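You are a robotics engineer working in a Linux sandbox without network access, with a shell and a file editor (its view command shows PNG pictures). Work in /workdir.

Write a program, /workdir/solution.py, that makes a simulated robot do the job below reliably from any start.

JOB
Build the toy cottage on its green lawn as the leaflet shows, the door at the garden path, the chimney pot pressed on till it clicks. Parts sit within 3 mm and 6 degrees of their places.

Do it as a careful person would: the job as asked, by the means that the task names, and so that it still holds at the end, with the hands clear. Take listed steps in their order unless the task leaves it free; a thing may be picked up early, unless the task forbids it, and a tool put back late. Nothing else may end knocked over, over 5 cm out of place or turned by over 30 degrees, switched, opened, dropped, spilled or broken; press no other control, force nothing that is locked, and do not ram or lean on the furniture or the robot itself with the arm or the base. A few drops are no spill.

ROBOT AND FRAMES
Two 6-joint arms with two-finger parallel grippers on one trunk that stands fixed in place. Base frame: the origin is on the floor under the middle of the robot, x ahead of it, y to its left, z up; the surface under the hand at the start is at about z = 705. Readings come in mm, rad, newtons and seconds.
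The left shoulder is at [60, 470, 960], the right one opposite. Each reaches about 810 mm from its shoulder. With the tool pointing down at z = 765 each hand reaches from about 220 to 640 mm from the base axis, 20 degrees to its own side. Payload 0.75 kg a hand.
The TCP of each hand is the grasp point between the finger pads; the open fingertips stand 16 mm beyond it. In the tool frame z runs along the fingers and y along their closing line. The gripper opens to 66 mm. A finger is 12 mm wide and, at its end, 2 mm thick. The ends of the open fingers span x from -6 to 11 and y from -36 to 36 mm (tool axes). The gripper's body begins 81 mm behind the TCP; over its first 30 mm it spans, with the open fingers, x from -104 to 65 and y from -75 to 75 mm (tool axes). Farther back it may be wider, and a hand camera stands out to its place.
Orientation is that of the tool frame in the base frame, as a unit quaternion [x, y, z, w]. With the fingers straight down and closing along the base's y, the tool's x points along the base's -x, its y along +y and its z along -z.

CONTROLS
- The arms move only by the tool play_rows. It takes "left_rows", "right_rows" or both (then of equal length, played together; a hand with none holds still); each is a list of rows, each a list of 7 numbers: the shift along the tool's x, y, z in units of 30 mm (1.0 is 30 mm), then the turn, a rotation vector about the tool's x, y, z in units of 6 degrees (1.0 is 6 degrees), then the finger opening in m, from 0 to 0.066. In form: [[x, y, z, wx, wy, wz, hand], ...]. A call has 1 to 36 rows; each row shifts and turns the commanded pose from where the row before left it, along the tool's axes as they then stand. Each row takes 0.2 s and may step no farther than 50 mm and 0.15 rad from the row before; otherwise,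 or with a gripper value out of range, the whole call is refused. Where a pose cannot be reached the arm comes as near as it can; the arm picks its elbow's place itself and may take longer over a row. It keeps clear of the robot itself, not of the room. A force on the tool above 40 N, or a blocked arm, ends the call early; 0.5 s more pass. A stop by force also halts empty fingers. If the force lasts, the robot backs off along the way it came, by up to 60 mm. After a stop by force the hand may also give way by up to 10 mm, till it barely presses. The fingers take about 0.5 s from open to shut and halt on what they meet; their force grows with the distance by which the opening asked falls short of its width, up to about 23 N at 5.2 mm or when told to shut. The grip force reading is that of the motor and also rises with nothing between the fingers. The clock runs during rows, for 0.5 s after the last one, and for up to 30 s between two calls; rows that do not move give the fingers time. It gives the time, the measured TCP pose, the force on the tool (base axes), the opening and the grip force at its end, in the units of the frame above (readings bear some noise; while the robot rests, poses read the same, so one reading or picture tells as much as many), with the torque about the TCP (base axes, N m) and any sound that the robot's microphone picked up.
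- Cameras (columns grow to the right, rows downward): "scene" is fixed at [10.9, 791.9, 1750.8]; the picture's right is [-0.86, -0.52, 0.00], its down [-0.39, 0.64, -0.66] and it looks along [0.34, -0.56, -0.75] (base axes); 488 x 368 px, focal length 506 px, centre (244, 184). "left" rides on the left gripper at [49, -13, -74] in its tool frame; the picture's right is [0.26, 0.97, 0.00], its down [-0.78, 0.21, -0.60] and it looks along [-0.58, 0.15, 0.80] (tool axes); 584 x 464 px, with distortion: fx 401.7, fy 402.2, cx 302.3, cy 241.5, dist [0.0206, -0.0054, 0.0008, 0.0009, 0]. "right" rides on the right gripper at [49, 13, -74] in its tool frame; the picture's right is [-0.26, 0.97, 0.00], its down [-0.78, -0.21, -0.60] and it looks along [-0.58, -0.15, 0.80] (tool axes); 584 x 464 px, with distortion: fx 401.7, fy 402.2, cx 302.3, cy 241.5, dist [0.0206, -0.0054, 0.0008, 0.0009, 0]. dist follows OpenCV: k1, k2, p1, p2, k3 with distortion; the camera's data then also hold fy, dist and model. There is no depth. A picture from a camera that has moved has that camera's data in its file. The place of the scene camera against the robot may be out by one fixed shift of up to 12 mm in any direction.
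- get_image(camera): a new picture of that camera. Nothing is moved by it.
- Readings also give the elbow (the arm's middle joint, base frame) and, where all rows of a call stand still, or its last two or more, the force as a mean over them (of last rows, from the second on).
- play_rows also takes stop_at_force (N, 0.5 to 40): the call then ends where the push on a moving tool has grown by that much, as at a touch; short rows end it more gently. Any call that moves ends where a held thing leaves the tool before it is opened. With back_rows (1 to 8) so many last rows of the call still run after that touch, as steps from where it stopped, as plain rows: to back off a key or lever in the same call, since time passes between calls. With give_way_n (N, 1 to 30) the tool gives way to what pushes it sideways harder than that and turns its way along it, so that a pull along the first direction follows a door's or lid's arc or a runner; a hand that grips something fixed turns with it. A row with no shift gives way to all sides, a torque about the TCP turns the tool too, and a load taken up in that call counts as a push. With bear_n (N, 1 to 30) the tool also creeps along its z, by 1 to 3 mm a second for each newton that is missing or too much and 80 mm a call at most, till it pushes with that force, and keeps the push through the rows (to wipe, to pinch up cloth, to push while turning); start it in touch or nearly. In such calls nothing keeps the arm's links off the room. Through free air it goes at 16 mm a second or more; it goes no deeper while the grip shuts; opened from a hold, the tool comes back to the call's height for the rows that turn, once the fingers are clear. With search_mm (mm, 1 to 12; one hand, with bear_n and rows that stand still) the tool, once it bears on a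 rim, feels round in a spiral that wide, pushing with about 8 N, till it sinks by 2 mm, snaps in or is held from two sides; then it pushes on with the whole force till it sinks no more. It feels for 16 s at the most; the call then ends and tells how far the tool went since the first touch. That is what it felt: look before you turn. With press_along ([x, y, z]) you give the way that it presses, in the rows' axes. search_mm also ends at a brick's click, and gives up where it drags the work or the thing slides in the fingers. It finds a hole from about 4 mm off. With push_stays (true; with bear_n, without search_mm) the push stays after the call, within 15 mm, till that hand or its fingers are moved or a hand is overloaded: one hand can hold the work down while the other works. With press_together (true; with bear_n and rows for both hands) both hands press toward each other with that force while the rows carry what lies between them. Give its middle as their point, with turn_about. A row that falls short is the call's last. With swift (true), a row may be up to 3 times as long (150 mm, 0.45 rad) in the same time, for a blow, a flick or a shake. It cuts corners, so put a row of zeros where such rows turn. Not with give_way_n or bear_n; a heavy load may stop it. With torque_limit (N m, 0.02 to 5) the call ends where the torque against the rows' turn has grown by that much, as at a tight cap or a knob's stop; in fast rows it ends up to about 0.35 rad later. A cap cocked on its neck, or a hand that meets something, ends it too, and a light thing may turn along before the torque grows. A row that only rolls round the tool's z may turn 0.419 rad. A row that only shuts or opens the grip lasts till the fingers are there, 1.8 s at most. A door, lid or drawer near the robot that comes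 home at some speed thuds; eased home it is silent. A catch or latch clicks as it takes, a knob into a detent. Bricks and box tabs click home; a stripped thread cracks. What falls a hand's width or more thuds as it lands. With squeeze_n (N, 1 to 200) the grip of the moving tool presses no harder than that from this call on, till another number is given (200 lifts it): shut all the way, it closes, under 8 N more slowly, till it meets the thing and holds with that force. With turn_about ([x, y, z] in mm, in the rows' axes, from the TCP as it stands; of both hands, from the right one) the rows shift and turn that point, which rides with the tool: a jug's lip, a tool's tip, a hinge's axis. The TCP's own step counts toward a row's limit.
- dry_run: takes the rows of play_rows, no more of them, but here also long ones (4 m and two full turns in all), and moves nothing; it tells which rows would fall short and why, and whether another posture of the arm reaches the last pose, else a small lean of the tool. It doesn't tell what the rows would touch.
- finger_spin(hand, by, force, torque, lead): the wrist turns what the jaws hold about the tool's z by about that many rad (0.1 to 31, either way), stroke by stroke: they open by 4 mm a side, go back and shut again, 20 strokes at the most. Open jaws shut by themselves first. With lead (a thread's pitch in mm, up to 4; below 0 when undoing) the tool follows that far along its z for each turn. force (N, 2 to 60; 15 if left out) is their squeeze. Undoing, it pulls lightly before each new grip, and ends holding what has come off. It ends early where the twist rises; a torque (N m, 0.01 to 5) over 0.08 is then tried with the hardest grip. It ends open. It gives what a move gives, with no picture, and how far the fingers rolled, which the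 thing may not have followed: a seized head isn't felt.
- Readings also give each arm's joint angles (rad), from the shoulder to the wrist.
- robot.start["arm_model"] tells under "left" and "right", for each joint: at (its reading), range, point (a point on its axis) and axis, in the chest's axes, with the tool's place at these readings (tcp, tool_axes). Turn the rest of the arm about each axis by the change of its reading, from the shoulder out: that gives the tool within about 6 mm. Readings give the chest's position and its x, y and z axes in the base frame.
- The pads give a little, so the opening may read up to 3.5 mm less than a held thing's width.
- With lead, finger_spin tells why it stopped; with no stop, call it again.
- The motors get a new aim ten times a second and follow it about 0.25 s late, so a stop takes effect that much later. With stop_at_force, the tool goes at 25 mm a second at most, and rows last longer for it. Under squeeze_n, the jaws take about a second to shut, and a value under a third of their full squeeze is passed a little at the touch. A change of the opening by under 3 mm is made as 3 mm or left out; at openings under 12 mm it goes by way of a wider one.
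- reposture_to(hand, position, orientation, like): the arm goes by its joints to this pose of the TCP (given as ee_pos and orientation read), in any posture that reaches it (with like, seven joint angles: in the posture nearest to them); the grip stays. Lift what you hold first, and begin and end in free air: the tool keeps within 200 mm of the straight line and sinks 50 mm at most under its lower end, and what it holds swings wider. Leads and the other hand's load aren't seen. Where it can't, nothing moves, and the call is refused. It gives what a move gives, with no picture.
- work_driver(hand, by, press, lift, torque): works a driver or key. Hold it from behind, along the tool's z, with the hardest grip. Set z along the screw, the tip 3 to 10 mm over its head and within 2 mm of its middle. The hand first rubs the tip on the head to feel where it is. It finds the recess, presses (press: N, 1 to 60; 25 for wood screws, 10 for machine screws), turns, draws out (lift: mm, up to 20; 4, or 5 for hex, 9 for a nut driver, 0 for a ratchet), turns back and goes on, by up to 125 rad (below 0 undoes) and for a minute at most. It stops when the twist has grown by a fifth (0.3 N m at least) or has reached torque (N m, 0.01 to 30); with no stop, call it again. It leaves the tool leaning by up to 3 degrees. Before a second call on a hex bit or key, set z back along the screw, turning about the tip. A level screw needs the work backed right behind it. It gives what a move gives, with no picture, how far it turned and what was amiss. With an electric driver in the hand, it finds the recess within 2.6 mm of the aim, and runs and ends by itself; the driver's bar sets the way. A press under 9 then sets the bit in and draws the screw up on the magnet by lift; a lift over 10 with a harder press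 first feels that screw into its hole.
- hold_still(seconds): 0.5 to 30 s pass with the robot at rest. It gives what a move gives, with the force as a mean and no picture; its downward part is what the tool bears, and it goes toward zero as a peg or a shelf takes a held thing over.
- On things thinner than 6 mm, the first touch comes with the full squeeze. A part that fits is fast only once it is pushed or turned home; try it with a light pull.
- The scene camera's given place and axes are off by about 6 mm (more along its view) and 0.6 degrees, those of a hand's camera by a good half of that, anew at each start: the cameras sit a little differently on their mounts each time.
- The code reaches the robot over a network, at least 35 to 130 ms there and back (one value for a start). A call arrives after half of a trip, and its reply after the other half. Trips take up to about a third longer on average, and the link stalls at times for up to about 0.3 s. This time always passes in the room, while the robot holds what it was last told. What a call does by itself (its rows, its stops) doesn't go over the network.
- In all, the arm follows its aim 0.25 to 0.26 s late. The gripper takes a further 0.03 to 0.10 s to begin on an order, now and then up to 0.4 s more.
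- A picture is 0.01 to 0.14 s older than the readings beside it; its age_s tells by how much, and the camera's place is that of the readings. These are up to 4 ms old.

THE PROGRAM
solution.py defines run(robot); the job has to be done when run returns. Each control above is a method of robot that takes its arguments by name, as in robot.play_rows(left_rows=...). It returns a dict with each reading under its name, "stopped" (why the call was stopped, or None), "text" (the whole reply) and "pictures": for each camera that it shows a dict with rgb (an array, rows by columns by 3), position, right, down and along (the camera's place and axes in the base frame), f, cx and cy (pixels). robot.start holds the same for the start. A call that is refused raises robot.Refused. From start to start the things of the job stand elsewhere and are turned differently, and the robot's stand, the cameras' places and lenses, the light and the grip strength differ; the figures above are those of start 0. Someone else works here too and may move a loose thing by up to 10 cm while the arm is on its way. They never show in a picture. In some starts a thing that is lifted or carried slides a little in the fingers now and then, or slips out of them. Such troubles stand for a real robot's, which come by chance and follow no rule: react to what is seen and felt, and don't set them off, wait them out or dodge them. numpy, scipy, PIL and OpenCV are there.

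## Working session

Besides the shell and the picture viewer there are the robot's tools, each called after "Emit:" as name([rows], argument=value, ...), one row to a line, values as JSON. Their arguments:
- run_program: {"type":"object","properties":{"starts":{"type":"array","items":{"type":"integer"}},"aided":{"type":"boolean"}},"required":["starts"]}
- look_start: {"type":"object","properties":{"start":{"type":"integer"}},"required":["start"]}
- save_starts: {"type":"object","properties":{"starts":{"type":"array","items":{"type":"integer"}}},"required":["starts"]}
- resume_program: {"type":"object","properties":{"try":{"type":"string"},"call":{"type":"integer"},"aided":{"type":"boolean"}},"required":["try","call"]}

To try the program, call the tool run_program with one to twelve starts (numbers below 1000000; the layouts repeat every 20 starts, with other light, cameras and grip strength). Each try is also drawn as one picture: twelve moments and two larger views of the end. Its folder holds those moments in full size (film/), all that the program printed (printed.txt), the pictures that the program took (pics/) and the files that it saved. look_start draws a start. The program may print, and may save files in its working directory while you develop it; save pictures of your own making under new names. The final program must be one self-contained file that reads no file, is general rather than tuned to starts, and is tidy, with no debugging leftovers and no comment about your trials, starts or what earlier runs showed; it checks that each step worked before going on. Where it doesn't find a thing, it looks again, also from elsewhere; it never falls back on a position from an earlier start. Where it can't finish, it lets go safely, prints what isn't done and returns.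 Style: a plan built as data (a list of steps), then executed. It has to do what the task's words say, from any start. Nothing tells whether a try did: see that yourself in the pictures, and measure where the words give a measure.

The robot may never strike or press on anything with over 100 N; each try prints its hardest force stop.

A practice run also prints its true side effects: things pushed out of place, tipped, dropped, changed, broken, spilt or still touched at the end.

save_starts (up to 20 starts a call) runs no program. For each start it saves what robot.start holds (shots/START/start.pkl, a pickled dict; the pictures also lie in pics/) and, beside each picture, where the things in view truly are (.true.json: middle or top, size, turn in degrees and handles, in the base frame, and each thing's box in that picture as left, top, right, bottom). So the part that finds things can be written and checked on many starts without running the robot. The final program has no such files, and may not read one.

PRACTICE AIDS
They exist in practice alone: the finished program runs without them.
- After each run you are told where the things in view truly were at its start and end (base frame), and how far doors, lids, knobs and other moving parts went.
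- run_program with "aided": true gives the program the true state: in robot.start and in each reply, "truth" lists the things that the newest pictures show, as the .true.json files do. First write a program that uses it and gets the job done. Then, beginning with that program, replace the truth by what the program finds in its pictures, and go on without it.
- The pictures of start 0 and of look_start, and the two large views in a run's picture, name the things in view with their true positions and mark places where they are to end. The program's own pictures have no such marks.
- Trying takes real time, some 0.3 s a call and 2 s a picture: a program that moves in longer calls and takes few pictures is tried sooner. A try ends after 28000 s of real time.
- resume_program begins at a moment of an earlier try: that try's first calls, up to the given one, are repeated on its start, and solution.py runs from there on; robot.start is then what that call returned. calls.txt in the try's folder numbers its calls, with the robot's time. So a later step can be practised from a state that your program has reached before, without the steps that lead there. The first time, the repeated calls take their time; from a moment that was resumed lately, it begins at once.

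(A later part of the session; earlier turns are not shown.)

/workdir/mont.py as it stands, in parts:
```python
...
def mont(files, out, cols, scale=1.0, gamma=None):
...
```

```bash
cd /workdir; cat src/b_colour.py; cat src/c_world.py
```

```text
# ---------------------------------------------------------------- colours

# For each colour: its means of log(R/G), log(B/G) and log(brightness / that of the wood around),
# and their spreads.
COLOUR_MODEL = {
    "wood": [((0.10, -0.50, -0.05), (0.07, 0.09, 0.30)), ((0.20, -0.45, 0.0), (0.07, 0.09, 0.25)),
             ((0.24, -0.62, -0.6), (0.08, 0.12, 0.30))],
    "green": [((-0.50, -0.85, -0.2), (0.13, 0.15, 0.35)), ((-0.55, -1.1, -1.0), (0.16, 0.25, 0.5)),
              ((-0.35, -0.6, 0.0), (0.08, 0.15, 0.3))],
    "brown": [((0.45, -0.55, -0.75), (0.11, 0.15, 0.35)), ((0.35, -0.32, -0.35), (0.08, 0.10, 0.25)),
              ((0.5, -0.6, -1.4), (0.16, 0.2, 0.4))],
    "white": [((0.02, -0.13, 0.2), (0.07, 0.10, 0.25)), ((0.10, -0.22, -0.15), (0.07, 0.08, 0.2))],
    "black": [((0.0, -0.12, -1.1), (0.08, 0.14, 0.45))],
    "blue": [((-0.65, 0.42, -0.5), (0.25, 0.15, 0.4)), ((-0.25, 0.2, -0.4), (0.15, 0.12, 0.4))],
    "yellow": [((0.2, -1.3, 0.0), (0.08, 0.28, 0.35))],
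    "red": [((1.0, -0.18, -0.45), (0.2, 0.13, 0.35)), ((0.5, -0.05, 0.1), (0.17, 0.08, 0.3))],
    "orange": [((0.55, -1.1, -0.1), (0.11, 0.25, 0.4))],
    "other": [((0.0, -0.4, -0.4), (1.2, 1.2, 1.5))],
}
COLOURS = list(COLOUR_MODEL)
COLOUR_LOW, COLOUR_HIGH, COLOUR_BINS = np.array([-1.4, -2.2, -2.4]), np.array([1.6, 1.0, 1.2]), (100, 80, 24)


def colour_table():
    """The chance of each colour, over a grid of colour features."""
    grid = np.stack(np.meshgrid(*[low + (np.arange(n) + 0.5) * (high - low) / n for low, high, n
                                  in zip(COLOUR_LOW, COLOUR_HIGH, COLOUR_BINS)], indexing="ij"), -1)
    table = np.stack([np.mean([(1 + (((grid - mean) / spread) ** 2).sum(-1) / 8) ** -5.5 / np.prod(spread)
                               for mean, spread in modes], 0) for modes in COLOUR_MODEL.values()], -1)
    return (table / table.sum(-1, keepdims=True)).reshape(-1, len(COLOURS)).astype(np.float32)


COLOUR_TABLE = colour_table()


def colour_features(rgb):
    logs = np.log(np.maximum(rgb, 0) + 3)
    return np.stack([logs[..., 0] - logs[..., 1], logs[..., 2] - logs[..., 1],
                     np.log(np.maximum(rgb, 0) @ np.float32([0.4, 0.45, 0.15]) + 3)], -1)


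class Picture:
    """An undistorted picture with the means to read colours and edges from it."""

    def __init__(self, data):
        self.rgb = np.asarray(data["rgb"], np.float32)
        self.focal = np.array([data["f"], data.get("fy", data["f"])])
        self.centre = np.array([data["cx"], data["cy"]])
        self.size = np.array(self.rgb.shape[1::-1])
        if "dist" in data:
            lens = np.array([[self.focal[0], 0, self.centre[0]], [0, self.focal[1], self.centre[1]], [0, 0, 1]])
            maps = cv2.initUndistortRectifyMap(lens, np.asarray(data["dist"], float), None, lens,
                                               tuple(map(int, self.size)), cv2.CV_32FC1)
            self.rgb = cv2.remap(self.rgb, *maps, cv2.INTER_CUBIC, borderMode=cv2.BORDER_REPLICATE)
        axes = np.column_stack([data["right"], data["down"], data["along"]])
        self.given = pose(data["position"], Rotation.from_matrix(axes).as_matrix())
        self.smooth = cv2.GaussianBlur(self.rgb, (0, 0), 1.2)
        u, v, light = colour_features(self.smooth[::4, ::4]).reshape(-1, 3).T
        wood = (u > -0.05) & (u < 0.32) & (v > -0.7) & (v < -0.3)
        level = np.percentile(light[wood], 65) if wood.mean() > 0.04 else np.percentile(light, 85)
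        self.origin = COLOUR_LOW + (0, 0, level)

    def cells(self, rgb):
        """The rows of the colour table for these RGB values."""
        cell = (colour_features(rgb) - self.origin) / (COLOUR_HIGH - COLOUR_LOW) * COLOUR_BINS
        return np.ravel_multi_index(tuple(np.moveaxis(cell.astype(int), -1, 0)), COLOUR_BINS, mode="clip")

    def chances(self):
        return COLOUR_TABLE[self.cells(self.smooth)]

    def project(self, points):
        return points[..., :2] / np.maximum(points[..., 2:], 1e-3) * self.focal + self.centre

    def rays(self, pixels):
        flat = (np.asarray(pixels, float) - self.centre) / self.focal
        return unit(np.concatenate([flat, np.ones_like(flat[..., :1])], -1))

    def holds(self, pixels, margin=6):
        return ((pixels > margin) & (pixels < self.size - 1 - margin)).all(-1)

    def find_edges(self, pixels, normals, inner, outer, reach, keep=3):
        """For each outline point, the offsets along its normal of the edges that suit it best, and how well."""
        steps = np.arange(-reach - 4, reach + 5)
        lines = pixels[:, None] + steps[:, None] * normals[:, None]
        along = normals[:, None, ::-1] * (1, -1)
        profile = np.mean([cv2.remap(self.rgb, (lines + k * along).astype(np.float32), None, cv2.INTER_LINEAR,
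                                     borderMode=cv2.BORDER_REPLICATE) for k in (-2, -1, 0, 1, 2)], 0)
        calm = cv2.GaussianBlur(profile, (5, 1), 0.8)
        slope = np.linalg.norm(calm[:, 2:] - calm[:, :-2], axis=2)
        before, here, after = slope[:, 2:-4], slope[:, 3:-3], slope[:, 4:-2]
        offsets = steps[4:-4] + np.clip((before - after) / (2 * (before - 2 * here + after) - 1e-6), -0.5, 0.5)
        cells = self.cells(cv2.blur(profile, (3, 1)))
        inside, outside = cells[:, 1:-7], cells[:, 7:-1]
        own = COLOUR_TABLE[inside, inner[:, None]] - COLOUR_TABLE[outside, inner[:, None]]
        behind = COLOUR_TABLE[outside, outer[:, None]] - COLOUR_TABLE[inside, outer[:, None]]
        suits = np.clip(own, 0, 1) ** 0.5 * (0.7 + 0.3 * np.clip(behind, -1, 1))
        contrast = here / (calm[:, 4:-4].mean(2) + 15)
        suits *= np.clip(contrast / 0.12 - 0.3, 0, 1) * (here >= before) * (here > after) * self.holds(lines[:, 4:-4], 4)
        best = np.argsort(-suits, axis=1)[:, :keep]
        return np.take_along_axis(offsets, best, 1), np.take_along_axis(suits, best, 1)


# ---------------------------------------------------------------- what is known of the room

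Outline = namedtuple("Outline", "pixels normals inner outer weights blur response owners")
Match = namedtuple("Match", "share count")


def spreads(across, upward, tilt, yaw):
    """The uncertainty of a pose, from mm and degrees."""
    return np.array([across, across, upward, tilt * DEG, tilt * DEG, yaw * DEG])


class Body:
    """A rigid thing whose pose on its parent is known with some uncertainty."""

    def __init__(self, world, name, parent, local, spread, shape=None):
        self.world, self.name, self.parent, self.local, self.shape = world, name, parent, local, shape
        self.slot = world.add(self, spread)

    def placed(self):
        return self.local if self.parent is None else self.parent.placed() @ self.local

    def response(self):
        """The twist of the body, in the base frame, for each unit of error in the world's state."""
        result = np.zeros((6, len(self.world.covariance))) if self.parent is None else self.parent.response()
        result[:, self.slot] += adjoint(self.placed())
        return result

    def correct(self, error):
        self.local = self.local @ from_twist(error)

    def loosen(self, spread, about=np.eye(4)):
        """Allows for the body having moved by about that much, in the given frame on it."""
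        moved = adjoint(about) * spread
        self.world.covariance[self.slot, self.slot] += moved @ moved.T

    def put(self, parent, local, spread):
        """Replaces what is known of the body."""
        self.parent, self.local = parent, local
        self.world.covariance[self.slot] = 0
        self.world.covariance[:, self.slot] = 0
        self.loosen(spread)

    def hang_on(self, parent):
        """Lets the body ride on another one from now on, where it is."""
        placed = self.placed()
        change = np.eye(len(self.world.covariance))
        change[self.slot] = adjoint(inverse(placed)) @ (self.response() - (parent.response() if parent else 0))
        self.world.covariance = change @ self.world.covariance @ change.T
        self.parent, self.local = parent, inverse(parent.placed()) @ placed if parent else placed

    def doubt(self, other, about=np.eye(4)):
        """The standard deviations of the pose of a frame on the body, relative to another body."""
        response = adjoint(inverse(self.placed() @ about)) @ (self.response() - other.response())
        return np.sqrt(np.maximum(np.diag(response @ self.world.covariance @ response.T), 0))


class World:
    """A Kalman filter over all bodies, corrected by the outlines that pictures show."""

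    POINT_SPACING = 5.0
    POINTS_ALIKE = 8.0

    def __init__(self):
        self.bodies = []
        self.covariance = np.zeros((0, 0))
        self.random = np.random.default_rng(0)

    def add(self, body, spread):
        size = len(self.covariance)
        slot = slice(size, size + len(spread))
        self.covariance = np.pad(self.covariance, (0, len(spread)))
        self.covariance[slot, slot] = np.diag(np.square(spread))
        self.bodies.append(body)
        return slot

    def snapshot(self):
        return [(body.parent, body.local) for body in self.bodies], self.covariance.copy()

    def restore(self, snapshot):
        for body, (parent, local) in zip(self.bodies, snapshot[0]):
            body.parent, body.local = parent, local
        self.covariance = snapshot[1].copy()

    def correct(self, error):
        for body in self.bodies:
            body.correct(error[body.slot])

    def measure(self, response, residual, spread):
        """Takes in a linear measurement of the state's error."""
        cross = self.covariance @ response.T
        gain = cross @ np.linalg.inv(response @ cross + np.diag(np.square(spread)))
        self.correct(gain @ residual)
        self.covariance = self.covariance - gain @ cross.T

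    def cast(self, origin, rays, without=()):
        far, colour = np.full(len(rays), np.inf), np.zeros(len(rays), int)
        for body in self.bodies:
            if body.shape and body not in without:
                back = inverse(body.placed())
                its_far, its_colour = body.shape.cast(apply(back, origin), rays @ back[:3, :3].T)
                colour = np.where(its_far < far, its_colour, colour)
                far = np.minimum(far, its_far)
        return far, colour

    def outline(self, picture, camera, bodies, without=()):
        """The points of the bodies' outlines at which the picture should show a change of colour."""
        view = camera.placed()
        eye, axes = view[:3, 3], view[:3, :3]
        pieces = []
        for number, body in enumerate(bodies):
            placed = body.placed()
            points, normals, colours, weights = body.shape.outline(apply(inverse(placed), eye),
                                                                   self.POINT_SPACING / picture.focal[0])
            pieces.append(((apply(placed, points) - eye) @ axes, normals @ placed[:3, :3].T @ axes, colours,
                           weights, np.full(len(points), number)))
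        points, normals, inner, weights, owners = map(np.concatenate, zip(*pieces))
        pixels, normals = picture.project(points), unit(normals[:, :2])
        keep = np.flatnonzero((points[:, 2] > 15) & picture.holds(pixels))
        sides = np.vstack([pixels[keep] + side * normals[keep] for side in (-0.02, -2.0, 2.5)])
        far, colour = (a.reshape(3, -1) for a in self.cast(eye, picture.rays(sides) @ axes.T, without))
        distance = np.linalg.norm(points[keep], axis=1)
        seen = ((far[0] > distance - 1.5) & (colour[0] == inner[keep]) & (colour[1] == inner[keep])
                & (colour[2] != inner[keep]) & (far[2] > distance - 10))
        keep, outer = keep[seen], colour[2][seen]
        points, normals, owners = points[keep], normals[keep], owners[keep]
        depth = points[:, 2:]
        pull = normals * picture.focal / depth
        pull = np.hstack([pull, -(pull * points[:, :2]).sum(1, keepdims=True) / depth]) @ axes.T
        per_twist = np.hstack([pull, np.cross(points @ axes.T + eye, pull)])
        response = np.zeros((len(keep), len(self.covariance)))
        of_camera = camera.response()
        for number, body in enumerate(bodies):
            response[owners == number] = per_twist[owners == number] @ (body.response() - of_camera)
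        blur = np.hypot(0.45, 0.15 * picture.focal[0] / depth[:, 0])
        return Outline(pixels[keep], normals, inner[keep], outer, weights[keep], blur, response, owners)

    def match(self, picture, camera, bodies, without=()):
        """Corrects the state by a picture, and tells for each body how well its outline fits."""
        before = self.snapshot()
        values, vectors = np.linalg.eigh(self.covariance)
        root = vectors * np.sqrt(np.maximum(values, 0))
        state = np.zeros(len(root))
        for reach in (1.0, 0.25, 0.0):
            outline = self.outline(picture, camera, bodies, without)
            if len(outline.pixels) < 8:
                self.restore(before)
                return {body: Match(0.0, 0.0) for body in bodies}
            response = outline.response @ root
            doubt = reach * np.minimum(np.linalg.norm(response, axis=1), 25)
            offsets, suits = picture.find_edges(outline.pixels, outline.normals, outline.inner, outline.outer,
                                                int(2.5 * np.percentile(doubt, 95)) + 4)
            offsets = offsets + (response @ state)[:, None]
            state, information = self.settle(outline, response, offsets, suits, doubt, state, reach == 1.0)
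            self.restore(before)
            self.correct(root @ state)
        self.covariance = root @ np.linalg.solve(np.eye(len(root)) + information, root.T)
        near = np.abs(offsets - (response @ state)[:, None]) < 1.0 + outline.blur[:, None]
        fits = (near & (suits > 0.2)).any(1) * outline.weights
        self.debug = (outline, fits, state)
        counts = [outline.weights[outline.owners == k].sum() for k in range(len(bodies))]
        return {body: Match(fits[outline.owners == k].sum() / max(counts[k], 1e-6), counts[k])
                for k, body in enumerate(bodies)}

    def settle(self, outline, response, offsets, suits, doubt, state, widely):
        """The whitened state that best lays the outline on the edges found, and the information gained."""
        values, vectors = np.linalg.eigh(response.T @ response)
        basis = vectors[:, values > 0.5]
        reduced = response @ basis
        offsets = offsets - (response @ state - reduced @ (basis.T @ state))[:, None]
        weights = outline.weights / self.POINTS_ALIKE

        def likeness(guess, width):
            return suits * np.exp(-0.5 * ((offsets - (guess @ reduced.T)[..., None]) / width[:, None]) ** 2)

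        def score(guess, width):
            return np.log(0.08 + likeness(guess, width).sum(-1)) @ weights - 0.5 * (guess ** 2).sum(-1)

        guesses = [basis.T @ state]
        if widely and np.percentile(doubt, 90) > 2.5:
            draws = self.random.normal(size=(400, basis.shape[1]))
            order = np.argsort(-score(draws, np.hypot(1.0, 0.4 * doubt)) - 0.4 * (draws ** 2).sum(1))
            guesses += list(draws[order[:7]])
        results = []
        for number, guess in enumerate(guesses):
            for share in (1.0, 0.7, 0.5, 0.35, 0.25, 0.17, 0.1, 0.05, 0.0, 0.0, 0.0)[2 if number else 0:]:
                width = np.hypot(1.6 * outline.blur, share * doubt)
                like = likeness(guess, width)
                like /= 0.08 + like.sum(1, keepdims=True)
                strength = weights * (1.6 / width) ** 2
                information = (reduced.T * (strength * like.sum(1))) @ reduced
                guess = np.linalg.solve(np.eye(len(guess)) + information,
                                        reduced.T @ (strength * (like * offsets).sum(1)))
            results.append((score(guess, width), guess, information))
        _, guess, information = max(results, key=lambda result: result[0])
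        return basis @ guess, basis @ information @ basis.T
```

```bash
cd /workdir; cat lib0.py kin.py shapes0.py dev.py mont.py
```

```text
import numpy as np, cv2, pickle, json
from scipy.spatial.transform import Rotation as Rot
np.set_printoptions(precision=2, suppress=True, linewidth=160)
DOWN=np.diag([-1.,1,-1])
def Rz(d): return Rot.from_euler('z',d,degrees=True).as_matrix()
def Ry(d): return Rot.from_euler('y',d,degrees=True).as_matrix()
def Rx(d): return Rot.from_euler('x',d,degrees=True).as_matrix()
CAMP={'left':np.array([49,-13,-74.]),'right':np.array([49,13,-74.])}
CAMR={'left':np.array([[0.26,0.97,0],[-0.78,0.21,-0.6],[-0.58,0.15,0.8]]).T,'right':np.array([[-0.26,0.97,0],[-0.78,-0.21,-0.6],[-0.58,-0.15,0.8]]).T}
for k in CAMR: CAMR[k]=Rot.from_matrix(CAMR[k]).as_matrix()
LOG=[];VERB=False
class Arm:
    def __init__(s,robot,hand):
        s.r=robot;s.h=hand;s.last=robot.start
        s.p,s.R=s.meas(); s.g=0.066
    def meas(s):
        return np.array(s.last[s.h+'_ee_pos'],float),Rot.from_quat(s.last[s.h+'_orientation']).as_matrix()
    def rows(s,p,R,step=40,turn=0.12,n=None):
        d=p-s.p; w=Rot.from_matrix(s.R.T@R).as_rotvec()
        n=n or max(1,int(np.ceil(max(np.linalg.norm(d)/step,np.linalg.norm(w)/turn))))
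        out=[];Rk=s.R
        for k in range(n):
            out.append([*(Rk.T@d/n/30),*(np.degrees(w)/n/6),s.g]); Rk=Rk@Rot.from_rotvec(w/n).as_matrix()
        return [[float(x) for x in r] for r in out]
    def play(s,rows,**k):
        for i in range(0,len(rows),36):
            s.last=s.r.play_rows(**{s.h+'_rows':rows[i:i+36]},**k)
        return s.last
    def go(s,p,R=None,step=40,turn=0.12,tag='',still=0,**k):
        p=np.array(p,float);R=s.R if R is None else R
        s.play(s.rows(p,R,step,turn)+[[0,0,0,0,0,0,s.g]]*still,**k); s.p,s.R=p,R
        s.rep(tag)
    def rep(s,tag=''):
        mp,mR=s.meas()
        if VERB: print(tag,s.h,'t',s.last['clock'],'cmd',s.p,'err',mp-s.p,'rot',np.degrees(Rot.from_matrix(mR@s.R.T).as_rotvec()),'F',s.last[s.h+'_ft_force'],'op',s.last[s.h+'_opening'],s.last['stopped'],'q',s.last[s.h+'_joint angles'])
    def grip(s,g,n=3,**k):
        s.g=g; s.play([[0,0,0,0,0,0,g]]*n,**k); s.rep('grip')
    def shot(s,tag='',cam=None):
        r=s.r.get_image(camera=cam or s.h); LOG.append((tag,s.h,r)); print('shot',len(LOG),tag); return r
    def look(s,target,dist,R,tag=''):
        al=R@CAMR[s.h][:,2]
        s.go(np.array(target)-al*dist-R@CAMP[s.h],R,tag=tag); return s.shot(tag)
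def things(robot,name):
    return [t for t in robot.start['truth'] if name in t['name']]
def dump():
    pickle.dump(LOG,open('log.pkl','wb'))
class Chain:
    def __init__(s,m,chest):
        k=[0,1,3,4,5,6]
        s.q0=np.array(m['at'])[k]; s.pt=np.array(m['point'])[k]+chest; s.ax=np.array(m['axis'])[k]
        s.ax/=np.linalg.norm(s.ax,axis=1)[:,None]
        s.lim=np.array(m['range'])[k]; s.p0=np.array(m['tcp'])+chest; s.R0=Rot.from_matrix(np.array(m['tool_axes']).T).as_matrix()
    def fk(s,q,jac=False):
        R=np.eye(3);t=np.zeros(3);A=[];P=[]
        for i in range(6):
            A.append(R@s.ax[i]);P.append(R@s.pt[i]+t)
            r=cv2.Rodrigues(s.ax[i]*(q[i]-s.q0[i]))[0]
            t=t+R@(s.pt[i]-r@s.pt[i]);R=R@r
        p=R@s.p0+t
        if jac:
            A=np.array(A);return p,R@s.R0,np.vstack([np.cross(A,p-np.array(P)).T,A.T])
        return p,R@s.R0
    def ik(s,p,R,q):
        q=np.array(q,float)
        for i in range(60):
            a,b,J=s.fk(q,True); e=np.r_[p-a,200*cv2.Rodrigues(R@b.T)[0].ravel()]; J[3:]*=200
            if np.linalg.norm(e)<1e-3: break
            d=np.linalg.solve(J.T@J+4*np.eye(6),J.T@e); q+=d*min(1,0.3/np.abs(d).max())
        return q,np.linalg.norm(e)
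def lawn_shape():
    top=(0,0.05)
    return Shape([Solid(rounded(95,85,12,(-22,0)),'green',0.5),Solid(box((-42,42),(-34,34),top),'wood'),Solid(box((-15.5,15.5),(-84.3,-34),top),'white')]+
      [Solid(disc(4.3,top,x,y,12),'white') for x,y in ((72.6,-71.6),(42,-68.1),(-44.1,-71.6),(-76.8,-68.3))])
def finger_shape(side,weight=1.0):
    p=np.array([(-1.5,0,16),(8,0,16),(-1.5,1.4,16),(8,1.4,16),(-13,3.7,-30),(19.5,3.7,-30),(-13,17,-30),(19.5,17,-30)],float)
    b=np.vstack([box((-21,21),(5.5,27),(-36,-62)),box((31,),(5.5,27),(-42,-56))])
    return Shape([Solid(p*(1,side,1),'black',weight),Solid(b*(1,side,1),'black',0)])
import pickle,json,time,glob,sys
from plot import *
def draw(picture,world,title='',scale=1.0,o=None):
    im=(255*(picture.rgb.clip(0,255)[...,::-1]/255.)**0.65).astype(np.uint8).copy()
    im=cv2.resize(im,None,fx=scale,fy=scale,interpolation=cv2.INTER_CUBIC)
    o,f=o or world.debug[:2]
    for p,k in zip(o.pixels,f):
        q=tuple(np.round(((p+.5)*scale-.5)*16).astype(int)); cv2.circle(im,q,14,(255,255,0) if k else (0,0,255),-1,cv2.LINE_AA,4)
    cv2.putText(im,title,(3,14),0,.45,(0,255,255)); return im
np.set_printoptions(precision=2,suppress=True,linewidth=170)
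import sys, cv2, numpy as np
def mont(files, out, cols, scale=1.0, gamma=None):
    ims=[cv2.imread(f) for f in files]
    ims=[cv2.resize(i,None,fx=scale,fy=scale,interpolation=cv2.INTER_CUBIC if scale>1 else cv2.INTER_AREA) for i in ims]
    h=max(i.shape[0] for i in ims); w=max(i.shape[1] for i in ims)
    rows=(len(ims)+cols-1)//cols
    M=np.zeros((rows*h,cols*w,3),np.uint8)
    for k,i in enumerate(ims):
        if gamma: i=(255*(i/255.)**gamma).astype(np.uint8)
        cv2.putText(i,'/'.join(files[k].split('/')[-3:]).replace('pics/','').replace('.png',''),(3,14),0,0.45,(0,255,255),1)
        M[k//cols*h:k//cols*h+i.shape[0],k%cols*w:k%cols*w+i.shape[1]]=i
    cv2.imwrite(out,M)
if __name__=='__main__':
    mont(sys.argv[4:],sys.argv[1],int(sys.argv[2]),float(sys.argv[3]),0.75)
```

```bash
cd /workdir; cat ex1.py; ls runs/002_start1/pics | grep png | tr '\n' ' '; cat shots/1/pics/000_scene.true.json | head -c 3500
```

```text
def run(robot):
    L=Arm(robot,'left');Rr=Arm(robot,'right')
    print(robot.start['truth'])
    for i in range(3): L.go(L.p,tag='zero')
    print(L.last['text']); print(L.last.keys())
    # leaflet
    Rr.go([350,-200,1000],DOWN)
    R=Ry(-25)@DOWN
    for y in (300,186,80):
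        for z in (900,780):
            x=655+(z-838)*0.6
            L.look([x,y,z],230,R,'leaflet')
    r=L.shot('x');print(r['text'],r.keys())
    L.go([330,250,950],DOWN)
    L.look([330,266,800],200,Ry(30)@DOWN,'posts')
    L.look([305,268,800],130,Ry(30)@DOWN,'posts')
    L.look([305,268,780],160,DOWN,'posts')
    L.go([330,350,950],DOWN)
    L.look([311,408,760],170,DOWN,'panels')
    L.look([311,408,760],200,Ry(30)@DOWN,'panels')
    L.go([330,250,950],DOWN)
    L.look([355,84,727],260,Ry(30)@DOWN,'lawn')
    L.look([355,84,727],160,Ry(30)@DOWN,'lawn')
    L.go([330,300,1000],DOWN)
    Rr.look([305,-269,770],250,Ry(30)@DOWN,'roof')
    Rr.look([305,-269,790],130,Ry(30)@DOWN,'roof')
    Rr.look([305,-269,780],140,Rz(-42)@DOWN,'roof')
    Rr.look([305,-269,760],230,Rz(-42)@Ry(-25)@DOWN,'roof')
    Rr.look([305,-269,760],230,Rz(48)@Ry(-25)@DOWN,'roof')
    Rr.go([330,-350,900],DOWN)
    Rr.look([347,-426,715],125,DOWN,'pot')
    Rr.look([347,-426,715],125,Rz(60)@DOWN,'pot')
    Rr.look([347,-426,715],125,Rz(-60)@DOWN,'pot')
    dump()
000_left.png 000_right.png 000_scene.png 007_left.png 009_left.png 011_left.png 013_left.png 016_left.png 018_left.png 019_left.png 023_left.png 025_left.png 027_left.png 031_left.png 033_left.png 037_left.png 039_left.png 043_right.png 045_right.png 047_right.png 050_right.png 052_right.png 056_right.png 058_right.png 061_right.png {"time_s": 0.0, "things": [{"name": "cottage lawn", "centre": [355.0, 84.0, 716.0], "size": [190.0, 170.0, 22.0], "yaw": -83.0, "tilt": 0, "foot_top_z": [705.0, 727.0], "box": [226, 137, 307, 218]}, {"name": "grooved corner post", "centre": [253.0, 271.0, 760.0], "size": [20.0, 20.0, 99.0], "yaw": -93.0, "tilt": 0, "foot_top_z": [711.0, 810.0], "box": [192, 136, 204, 156]}, {"name": "grooved corner post", "centre":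 [305.0, 268.0, 760.0], "size": [20.0, 20.0, 99.0], "yaw": -93.0, "tilt": 0, "foot_top_z": [711.0, 810.0], "box": [207, 125, 219, 146]}, {"name": "grooved corner post", "centre": [357.0, 266.0, 760.0], "size": [20.0, 20.0, 99.0], "yaw": -93.0, "tilt": 0, "foot_top_z": [711.0, 810.0], "box": [222, 115, 233, 136]}, {"name": "grooved corner post", "centre": [409.0, 263.0, 760.0], "size": [20.0, 20.0, 99.0], "yaw": -93.0, "tilt": 0, "foot_top_z": [711.0, 810.0], "box": [237, 105, 247, 126]}, {"name": "cottage blue window panel", "centre": [365.0, 406.0, 748.0], "size": [99.0, 5.0, 75.0], "yaw": -93.0, "tilt": 0, "foot_top_z": [711.0, 786.0], "box": [188, 77, 211, 112]}, {"name": "cottage short side panel", "centre": [257.0, 411.0, 748.0], "size": [69.0, 5.0, 75.0], "yaw": -93.0, "tilt": 0, "foot_top_z": [711.0, 786.0], "box": [161, 100, 179, 129]}, {"name": "cottage short side panel", "centre": [419.0, 403.0, 748.0], "size": [69.0, 5.0, 75.0], "yaw": -93.0, "tilt": 0, "foot_top_z": [711.0, 786.0], "box": [206, 70, 222, 99]}, {"name": "cottage yellow door panel", "centre": [311.0, 408.0, 748.0], "size": [99.0, 5.0, 75.0], "yaw": -93.0, "tilt": 0, "foot_top_z": [711.0, 786.0], "box": [173, 87, 196, 122]}, {"name": "cottage roof", "centre": [305.0, -269.0, 752.0], "size": [164.0, 130.0, 82.0], "yaw": 138.0, "tilt": 0, "foot_top_z": [711.0, 793.0], "box": [311, 257, 377, 306]}, {"name": "chimney pot", "centre": [347.0, -426.0, 714.0], "size": [20.0, 20.0, 24.0], "yaw": 89.0, "tilt": 88, "foot_top_z": [702.0, 726.0], "box": [389, 311, 401, 322]}, {"name": "wooden play tray", "centre": [336.0, 362.0, 716.0], "size": [300.0, 260.0, 22.0], "yaw": -93.0, "tilt": 0, "foot_top_z": [705.0, 727.0], "box": [139, 60, 266, 177]}, {"name": "blue stacking ring", "centre": [535.0, -170.0, 714.0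], "size": [60.0, 60.0, 18.0], "yaw": -90.0, "tilt": 0, "foot_top_z": [705.0, 723.0], "box": [364, 191, 386, 212]}, {"name": "wooden play tray", "centre": [314.0, -242.0, 712.0], "size": [300.0, 260.0, 14.0], "yaw": -88.0, "tilt": 0, "foot_top_z": [705.0, 719.0], "box": [269, 210, 410, 333]}, {"name": "green stacking ring", "centre": [615.0, -115.0, 714.0], "size": [72.0, 72.0, 18.0], "yaw": -90.0, "tilt": 0, "foot_top_z": [705.0, 723.0], "box": [368, 159, 393, 183]}, {"name": "leaflet", "centre": [655.0, 186.0, 838.0], "size": [420.0, 193.0, 265.0], "yaw": -87.0, "tilt": 0, "foot_top_z": [705.0, 970.0], "box": [249, 0, 409, 160]}]}
```

View /workdir/start0/pics/000_scene.png

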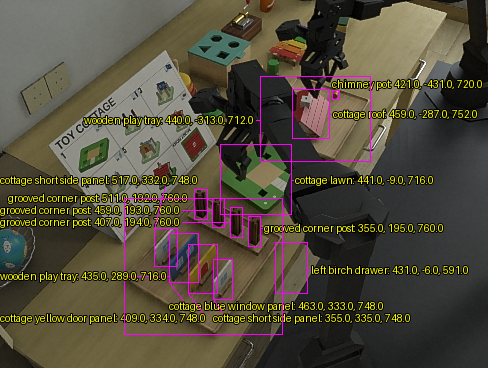

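```bash
cd /workdir; P=runs/002_start1/pics; python3 mont.py v/m1.png 3 1.0 $P/023_left.png $P/025_left.png $P/027_left.png $P/031_left.png $P/033_left.png $P/039_left.png; python3 mont.py v/m2.png 3 1.0 $P/043_right.png $P/045_right.png $P/047_right.png $P/050_right.png $P/052_right.png $P/056_right.png; python3 mont.py v/m3.png 3 1.0 $P/007_left.png $P/009_left.png $P/011_left.png $P/013_left.png $P/016_left.png $P/018_left.png
```

```text
(no output)
```

View /workdir/v/m1.png

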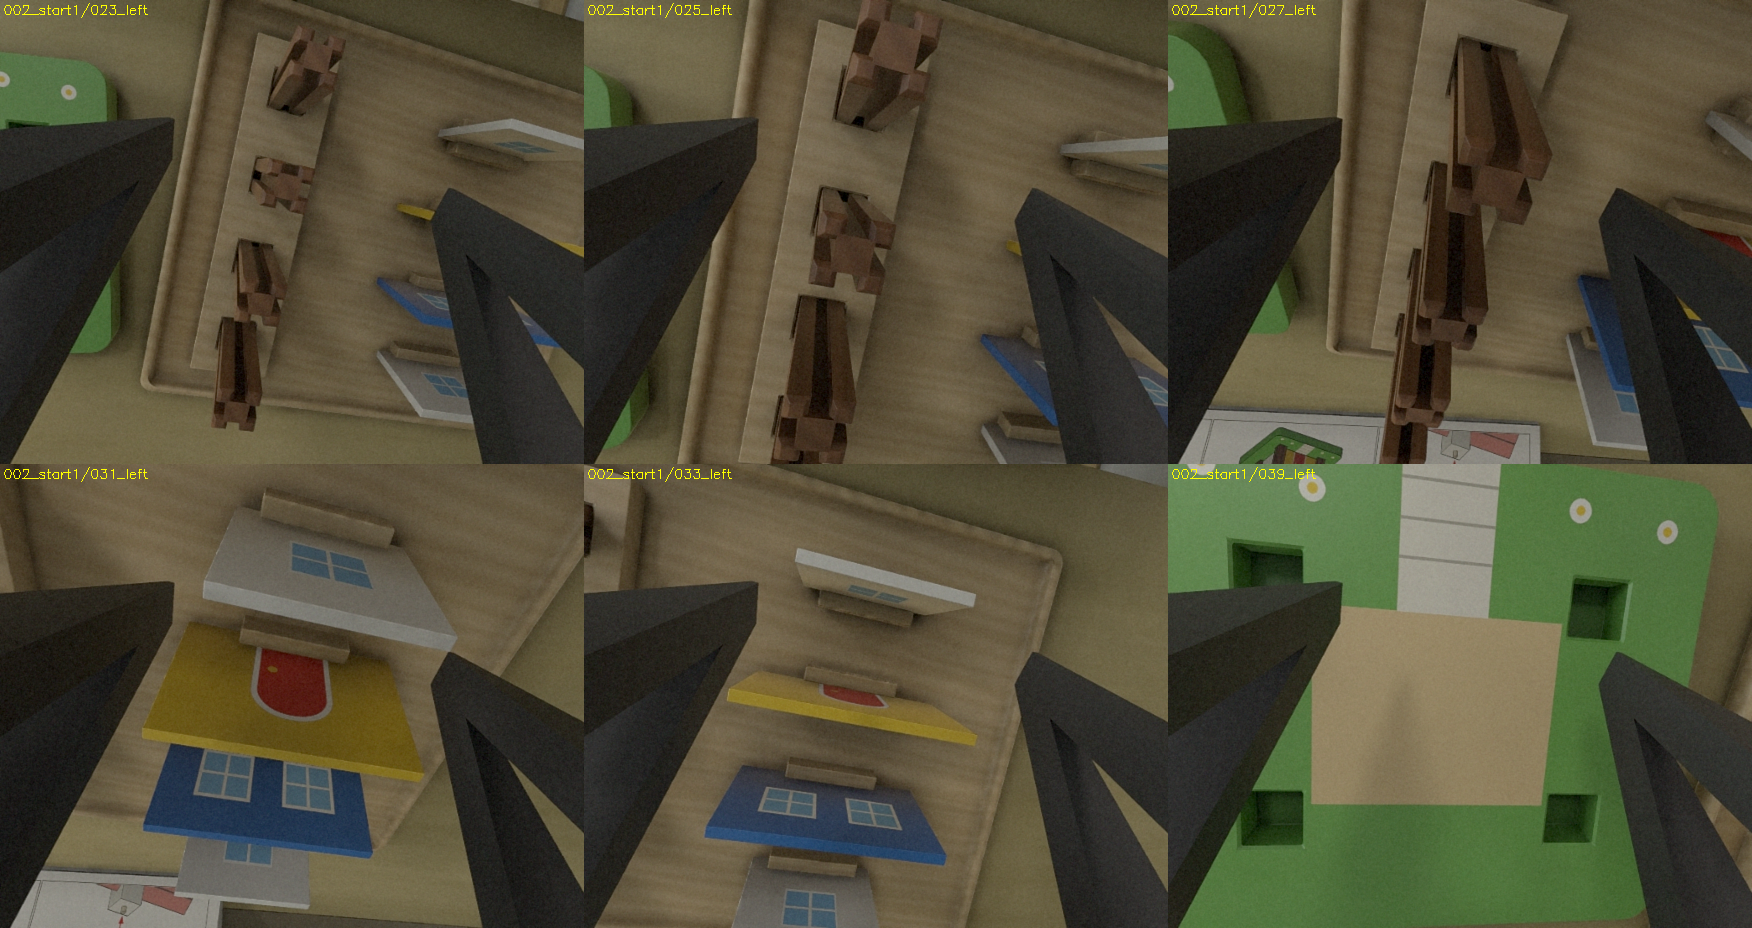

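View /workdir/v/m2.png

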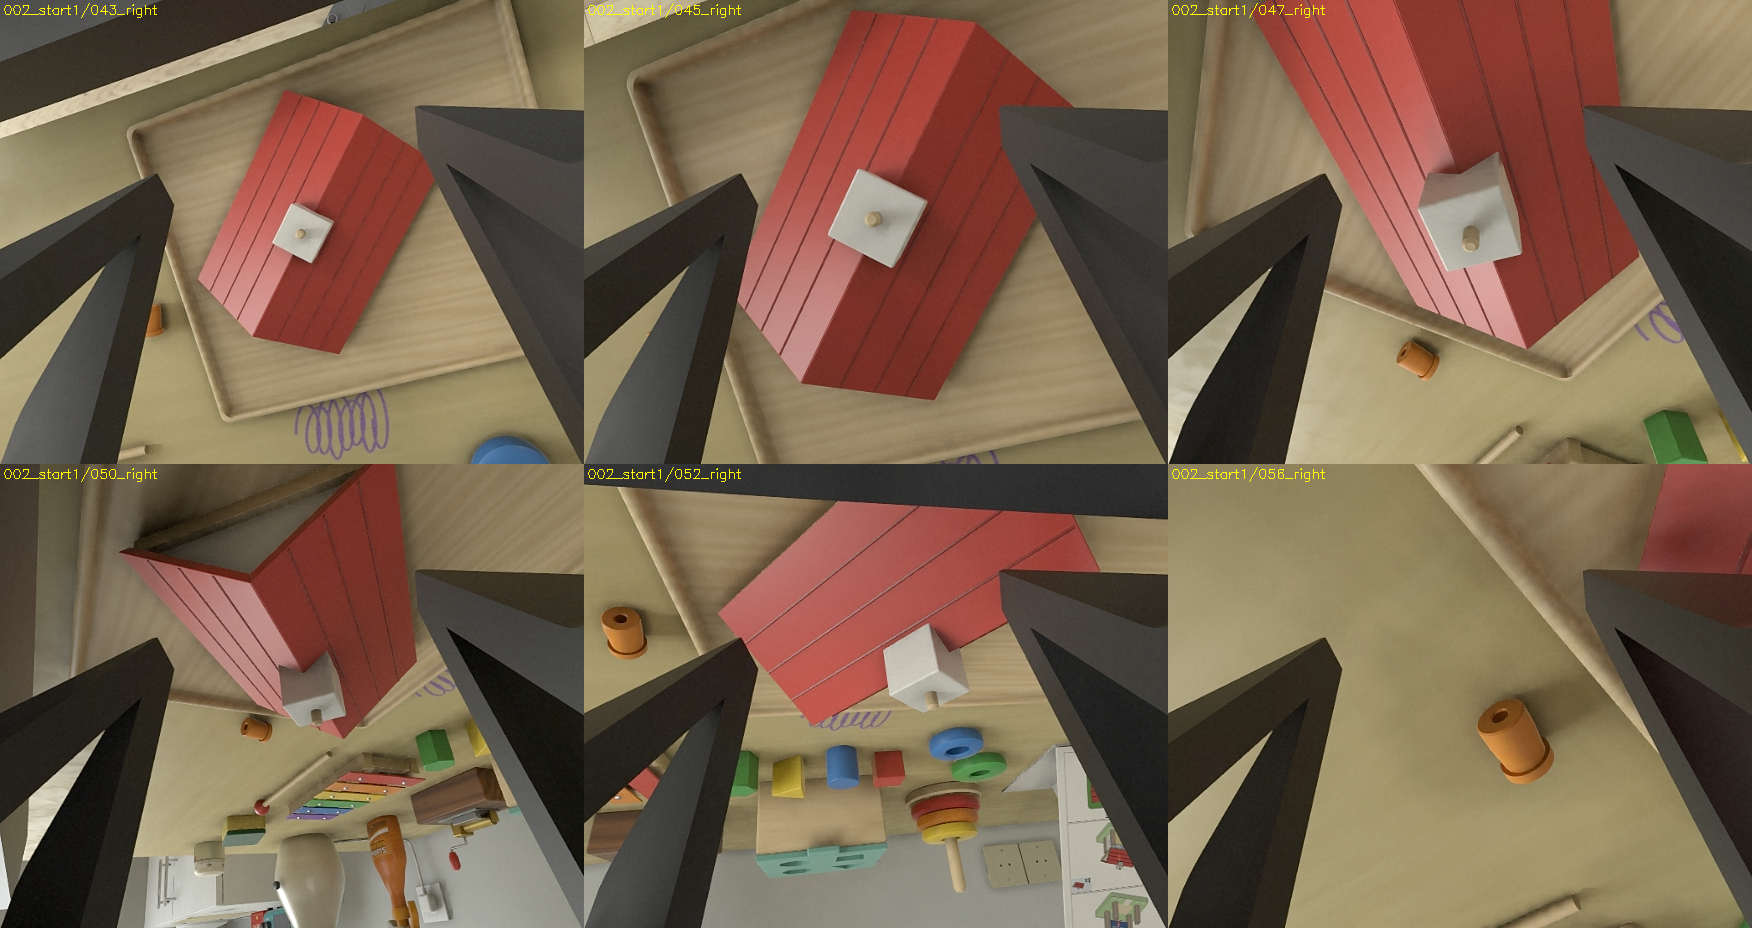

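View /workdir/v/m3.png

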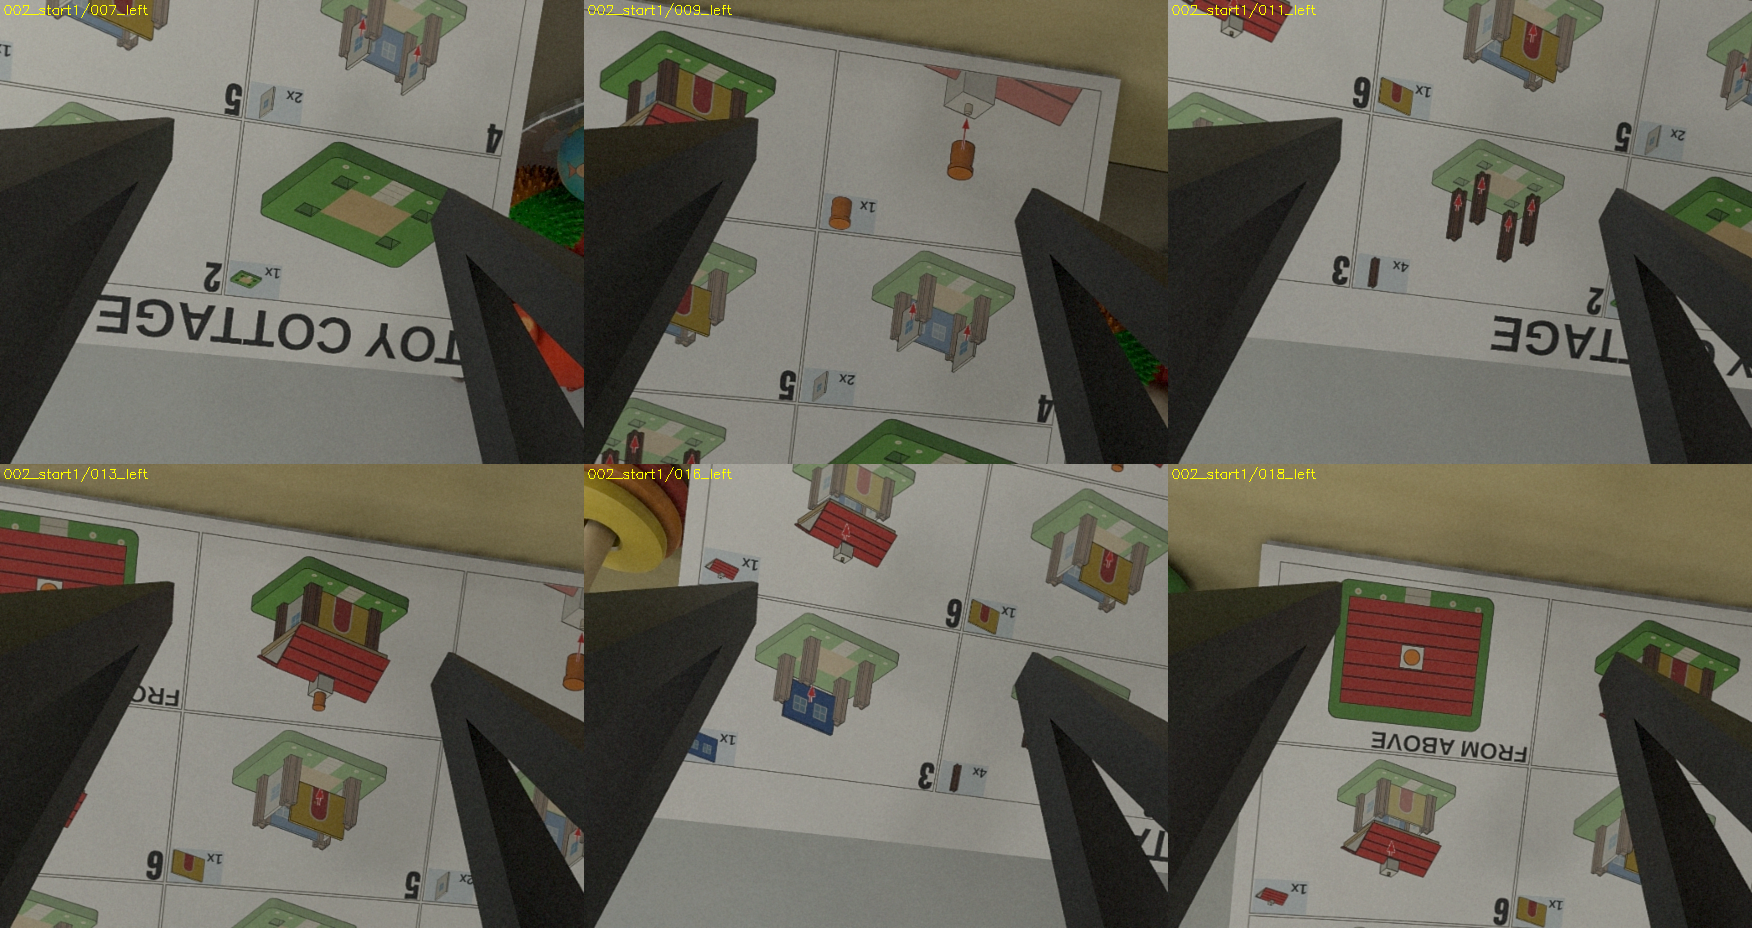

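```bash
cd /workdir; cat ex3.py; python3 - <<'E'
import pickle,numpy as np
st,LOG=pickle.load(open('runs/004_start8/log.pkl','rb'))
for i,(tag,cam,r,last) in enumerate(LOG): print(i,tag,cam,last['left_opening'],last['right_opening'],end=' | ')
print(); print({k:v for k,v in LOG[0][2]['pictures'][LOG[0][1]].items() if k!='rgb'}); print(LOG[0][3]['left_orientation'],LOG[0][3]['left_ee_pos'])
print(st['arm_model']['left'])
E
ls runs/004_start8/pics | grep png | tr '\n' ' '
```

```text
def run(robot):
    L=Arm(robot,'left');Q=Arm(robot,'right')
    import builtins; P=builtins.print
    L.go([380,280,960],DOWN); Q.go([380,-280,960],DOWN)
    def S(a,tag,cam=None):
        r=robot.get_image(camera=cam or a.h); LOG.append((tag,cam or a.h,r,dict(a.last)))
    for a,sg in ((L,1),(Q,-1)):
        a.go([330,sg*560,900],Rz(sg*40)@DOWN)
        for g in (0.066,0.044,0.022,0.005,0.0):
            a.grip(g,5); S(a,'open%g'%g)
        a.grip(0.066,4)
        a.go([380,sg*280,1000],DOWN)
    # right camera looks at the left gripper
    L.go([400,150,960],DOWN)
    Q.go([400,-200,1000],Rz(90)@Ry(-45)@DOWN)
    Q.go([400,-130,1020],Rz(90)@Ry(-54)@DOWN)
    for yaw in (0,-45,-90,-135,-180):
        L.go([400,150,960],Rz(yaw)@DOWN); Q.last=L.last; S(Q,'grip%d'%yaw); S(Q,'grip%d'%yaw,'scene')
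    L.go([400,150,960],Rz(-90)@DOWN); L.grip(0.005,4); Q.last=L.last; S(Q,'shut')
    pickle.dump((robot.start,LOG),open('log.pkl','wb'))
0 open0.066 left 66.1 66.1 | 1 open0.044 left 43.9 66.1 | 2 open0.022 left 22.0 66.1 | 3 open0.005 left 5.9 66.1 | 4 open0 left 0.0 66.1 | 5 open0.066 right 65.9 66.1 | 6 open0.044 right 65.9 43.9 | 7 open0.022 right 65.9 22.0 | 8 open0.005 right 65.9 5.9 | 9 open0 right 65.9 0.0 | 10 grip0 right 65.9 65.7 | 11 grip0 scene 65.9 65.7 | 12 grip-45 right 65.9 65.7 | 13 grip-45 scene 65.9 65.7 | 14 grip-90 right 65.9 65.7 | 15 grip-90 scene 65.9 65.7 | 16 grip-135 right 65.9 65.7 | 17 grip-135 scene 65.9 65.7 | 18 grip-180 right 65.9 65.7 | 19 grip-180 scene 65.9 65.7 | 20 shut right 5.8 65.7 | 
{'position': array([298.9, 519.5, 978.3]), 'right': array([-0.8152,  0.5792, -0.0123]), 'down': array([0.4588, 0.6584, 0.5967]), 'along': array([ 0.3537,  0.4807, -0.8024]), 'f': 401.7, 'cx': 302.3, 'cy': 241.5, 'fy': 402.2, 'dist': array([ 0.0206, -0.0054,  0.0008,  0.0009,  0.    ]), 'model': 'radial', 'age_s': 0.046}
[-0.34, 0.94, -0.005, 0.004] [329.4, 560.2, 905.3]
{'at': [0.13963, -0.0007, 0.0, 1.94116, 0.0007, 1.21178, 0.13753], 'range': [[-3.05433, 3.05433], [-1.81514, 1.22173], [0.0, 0.0], [0.03491, 3.10669], [-3.05433, 3.05433], [-1.8326, 2.19911], [-3.05433, 3.05433]], 'point': [[60.0, 470.0, -48.0], [60.0, 470.0, 0.0], [60.0, 470.0, 0.0], [118.8, 461.7, 300.0], [303.4, 435.8, 227.8], [395.8, 422.8, 191.7], [394.6, 422.9, 86.9]], 'axis': [[0.0, 0.0, -1.0], [0.1391, 0.9903, 0.0], [0.0, 0.0, 0.0], [0.1391, 0.9903, 0.0], [-0.9234, 0.1297, 0.3613], [0.1389, 0.9903, -0.0006], [0.0107, -0.0009, 0.9999]], 'slides': [False, False, False, False, False, False, False], 'tcp': [393.7, 423.0, -8.1], 'tool_axes': [[-1.0, 0.001, 0.0099], [0.001, 1.0, 0.0009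], [-0.0099, 0.0009, -1.0]]}
000_left.png 000_right.png 000_scene.png 006_left.png 008_left.png 011_left.png 013_left.png 015_left.png 022_right.png 024_right.png 026_right.png 029_right.png 031_right.png 040_right.png 041_scene.png 043_right.png 044_scene.png 046_right.png 047_scene.png 049_right.png 050_scene.png 052_right.png 053_scene.png 057_right.png 
```

```bash
cd /workdir; P=runs/004_start8/pics; python3 - <<'E'
from mont import mont
P='runs/004_start8/pics/'
mont([P+f+'.png' for f in ['022_right','024_right','026_right','040_right','043_right','046_right','049_right','052_right','057_right']],'v/m1.png',3,1.0,0.55)
E
```

```text
(no output)
```

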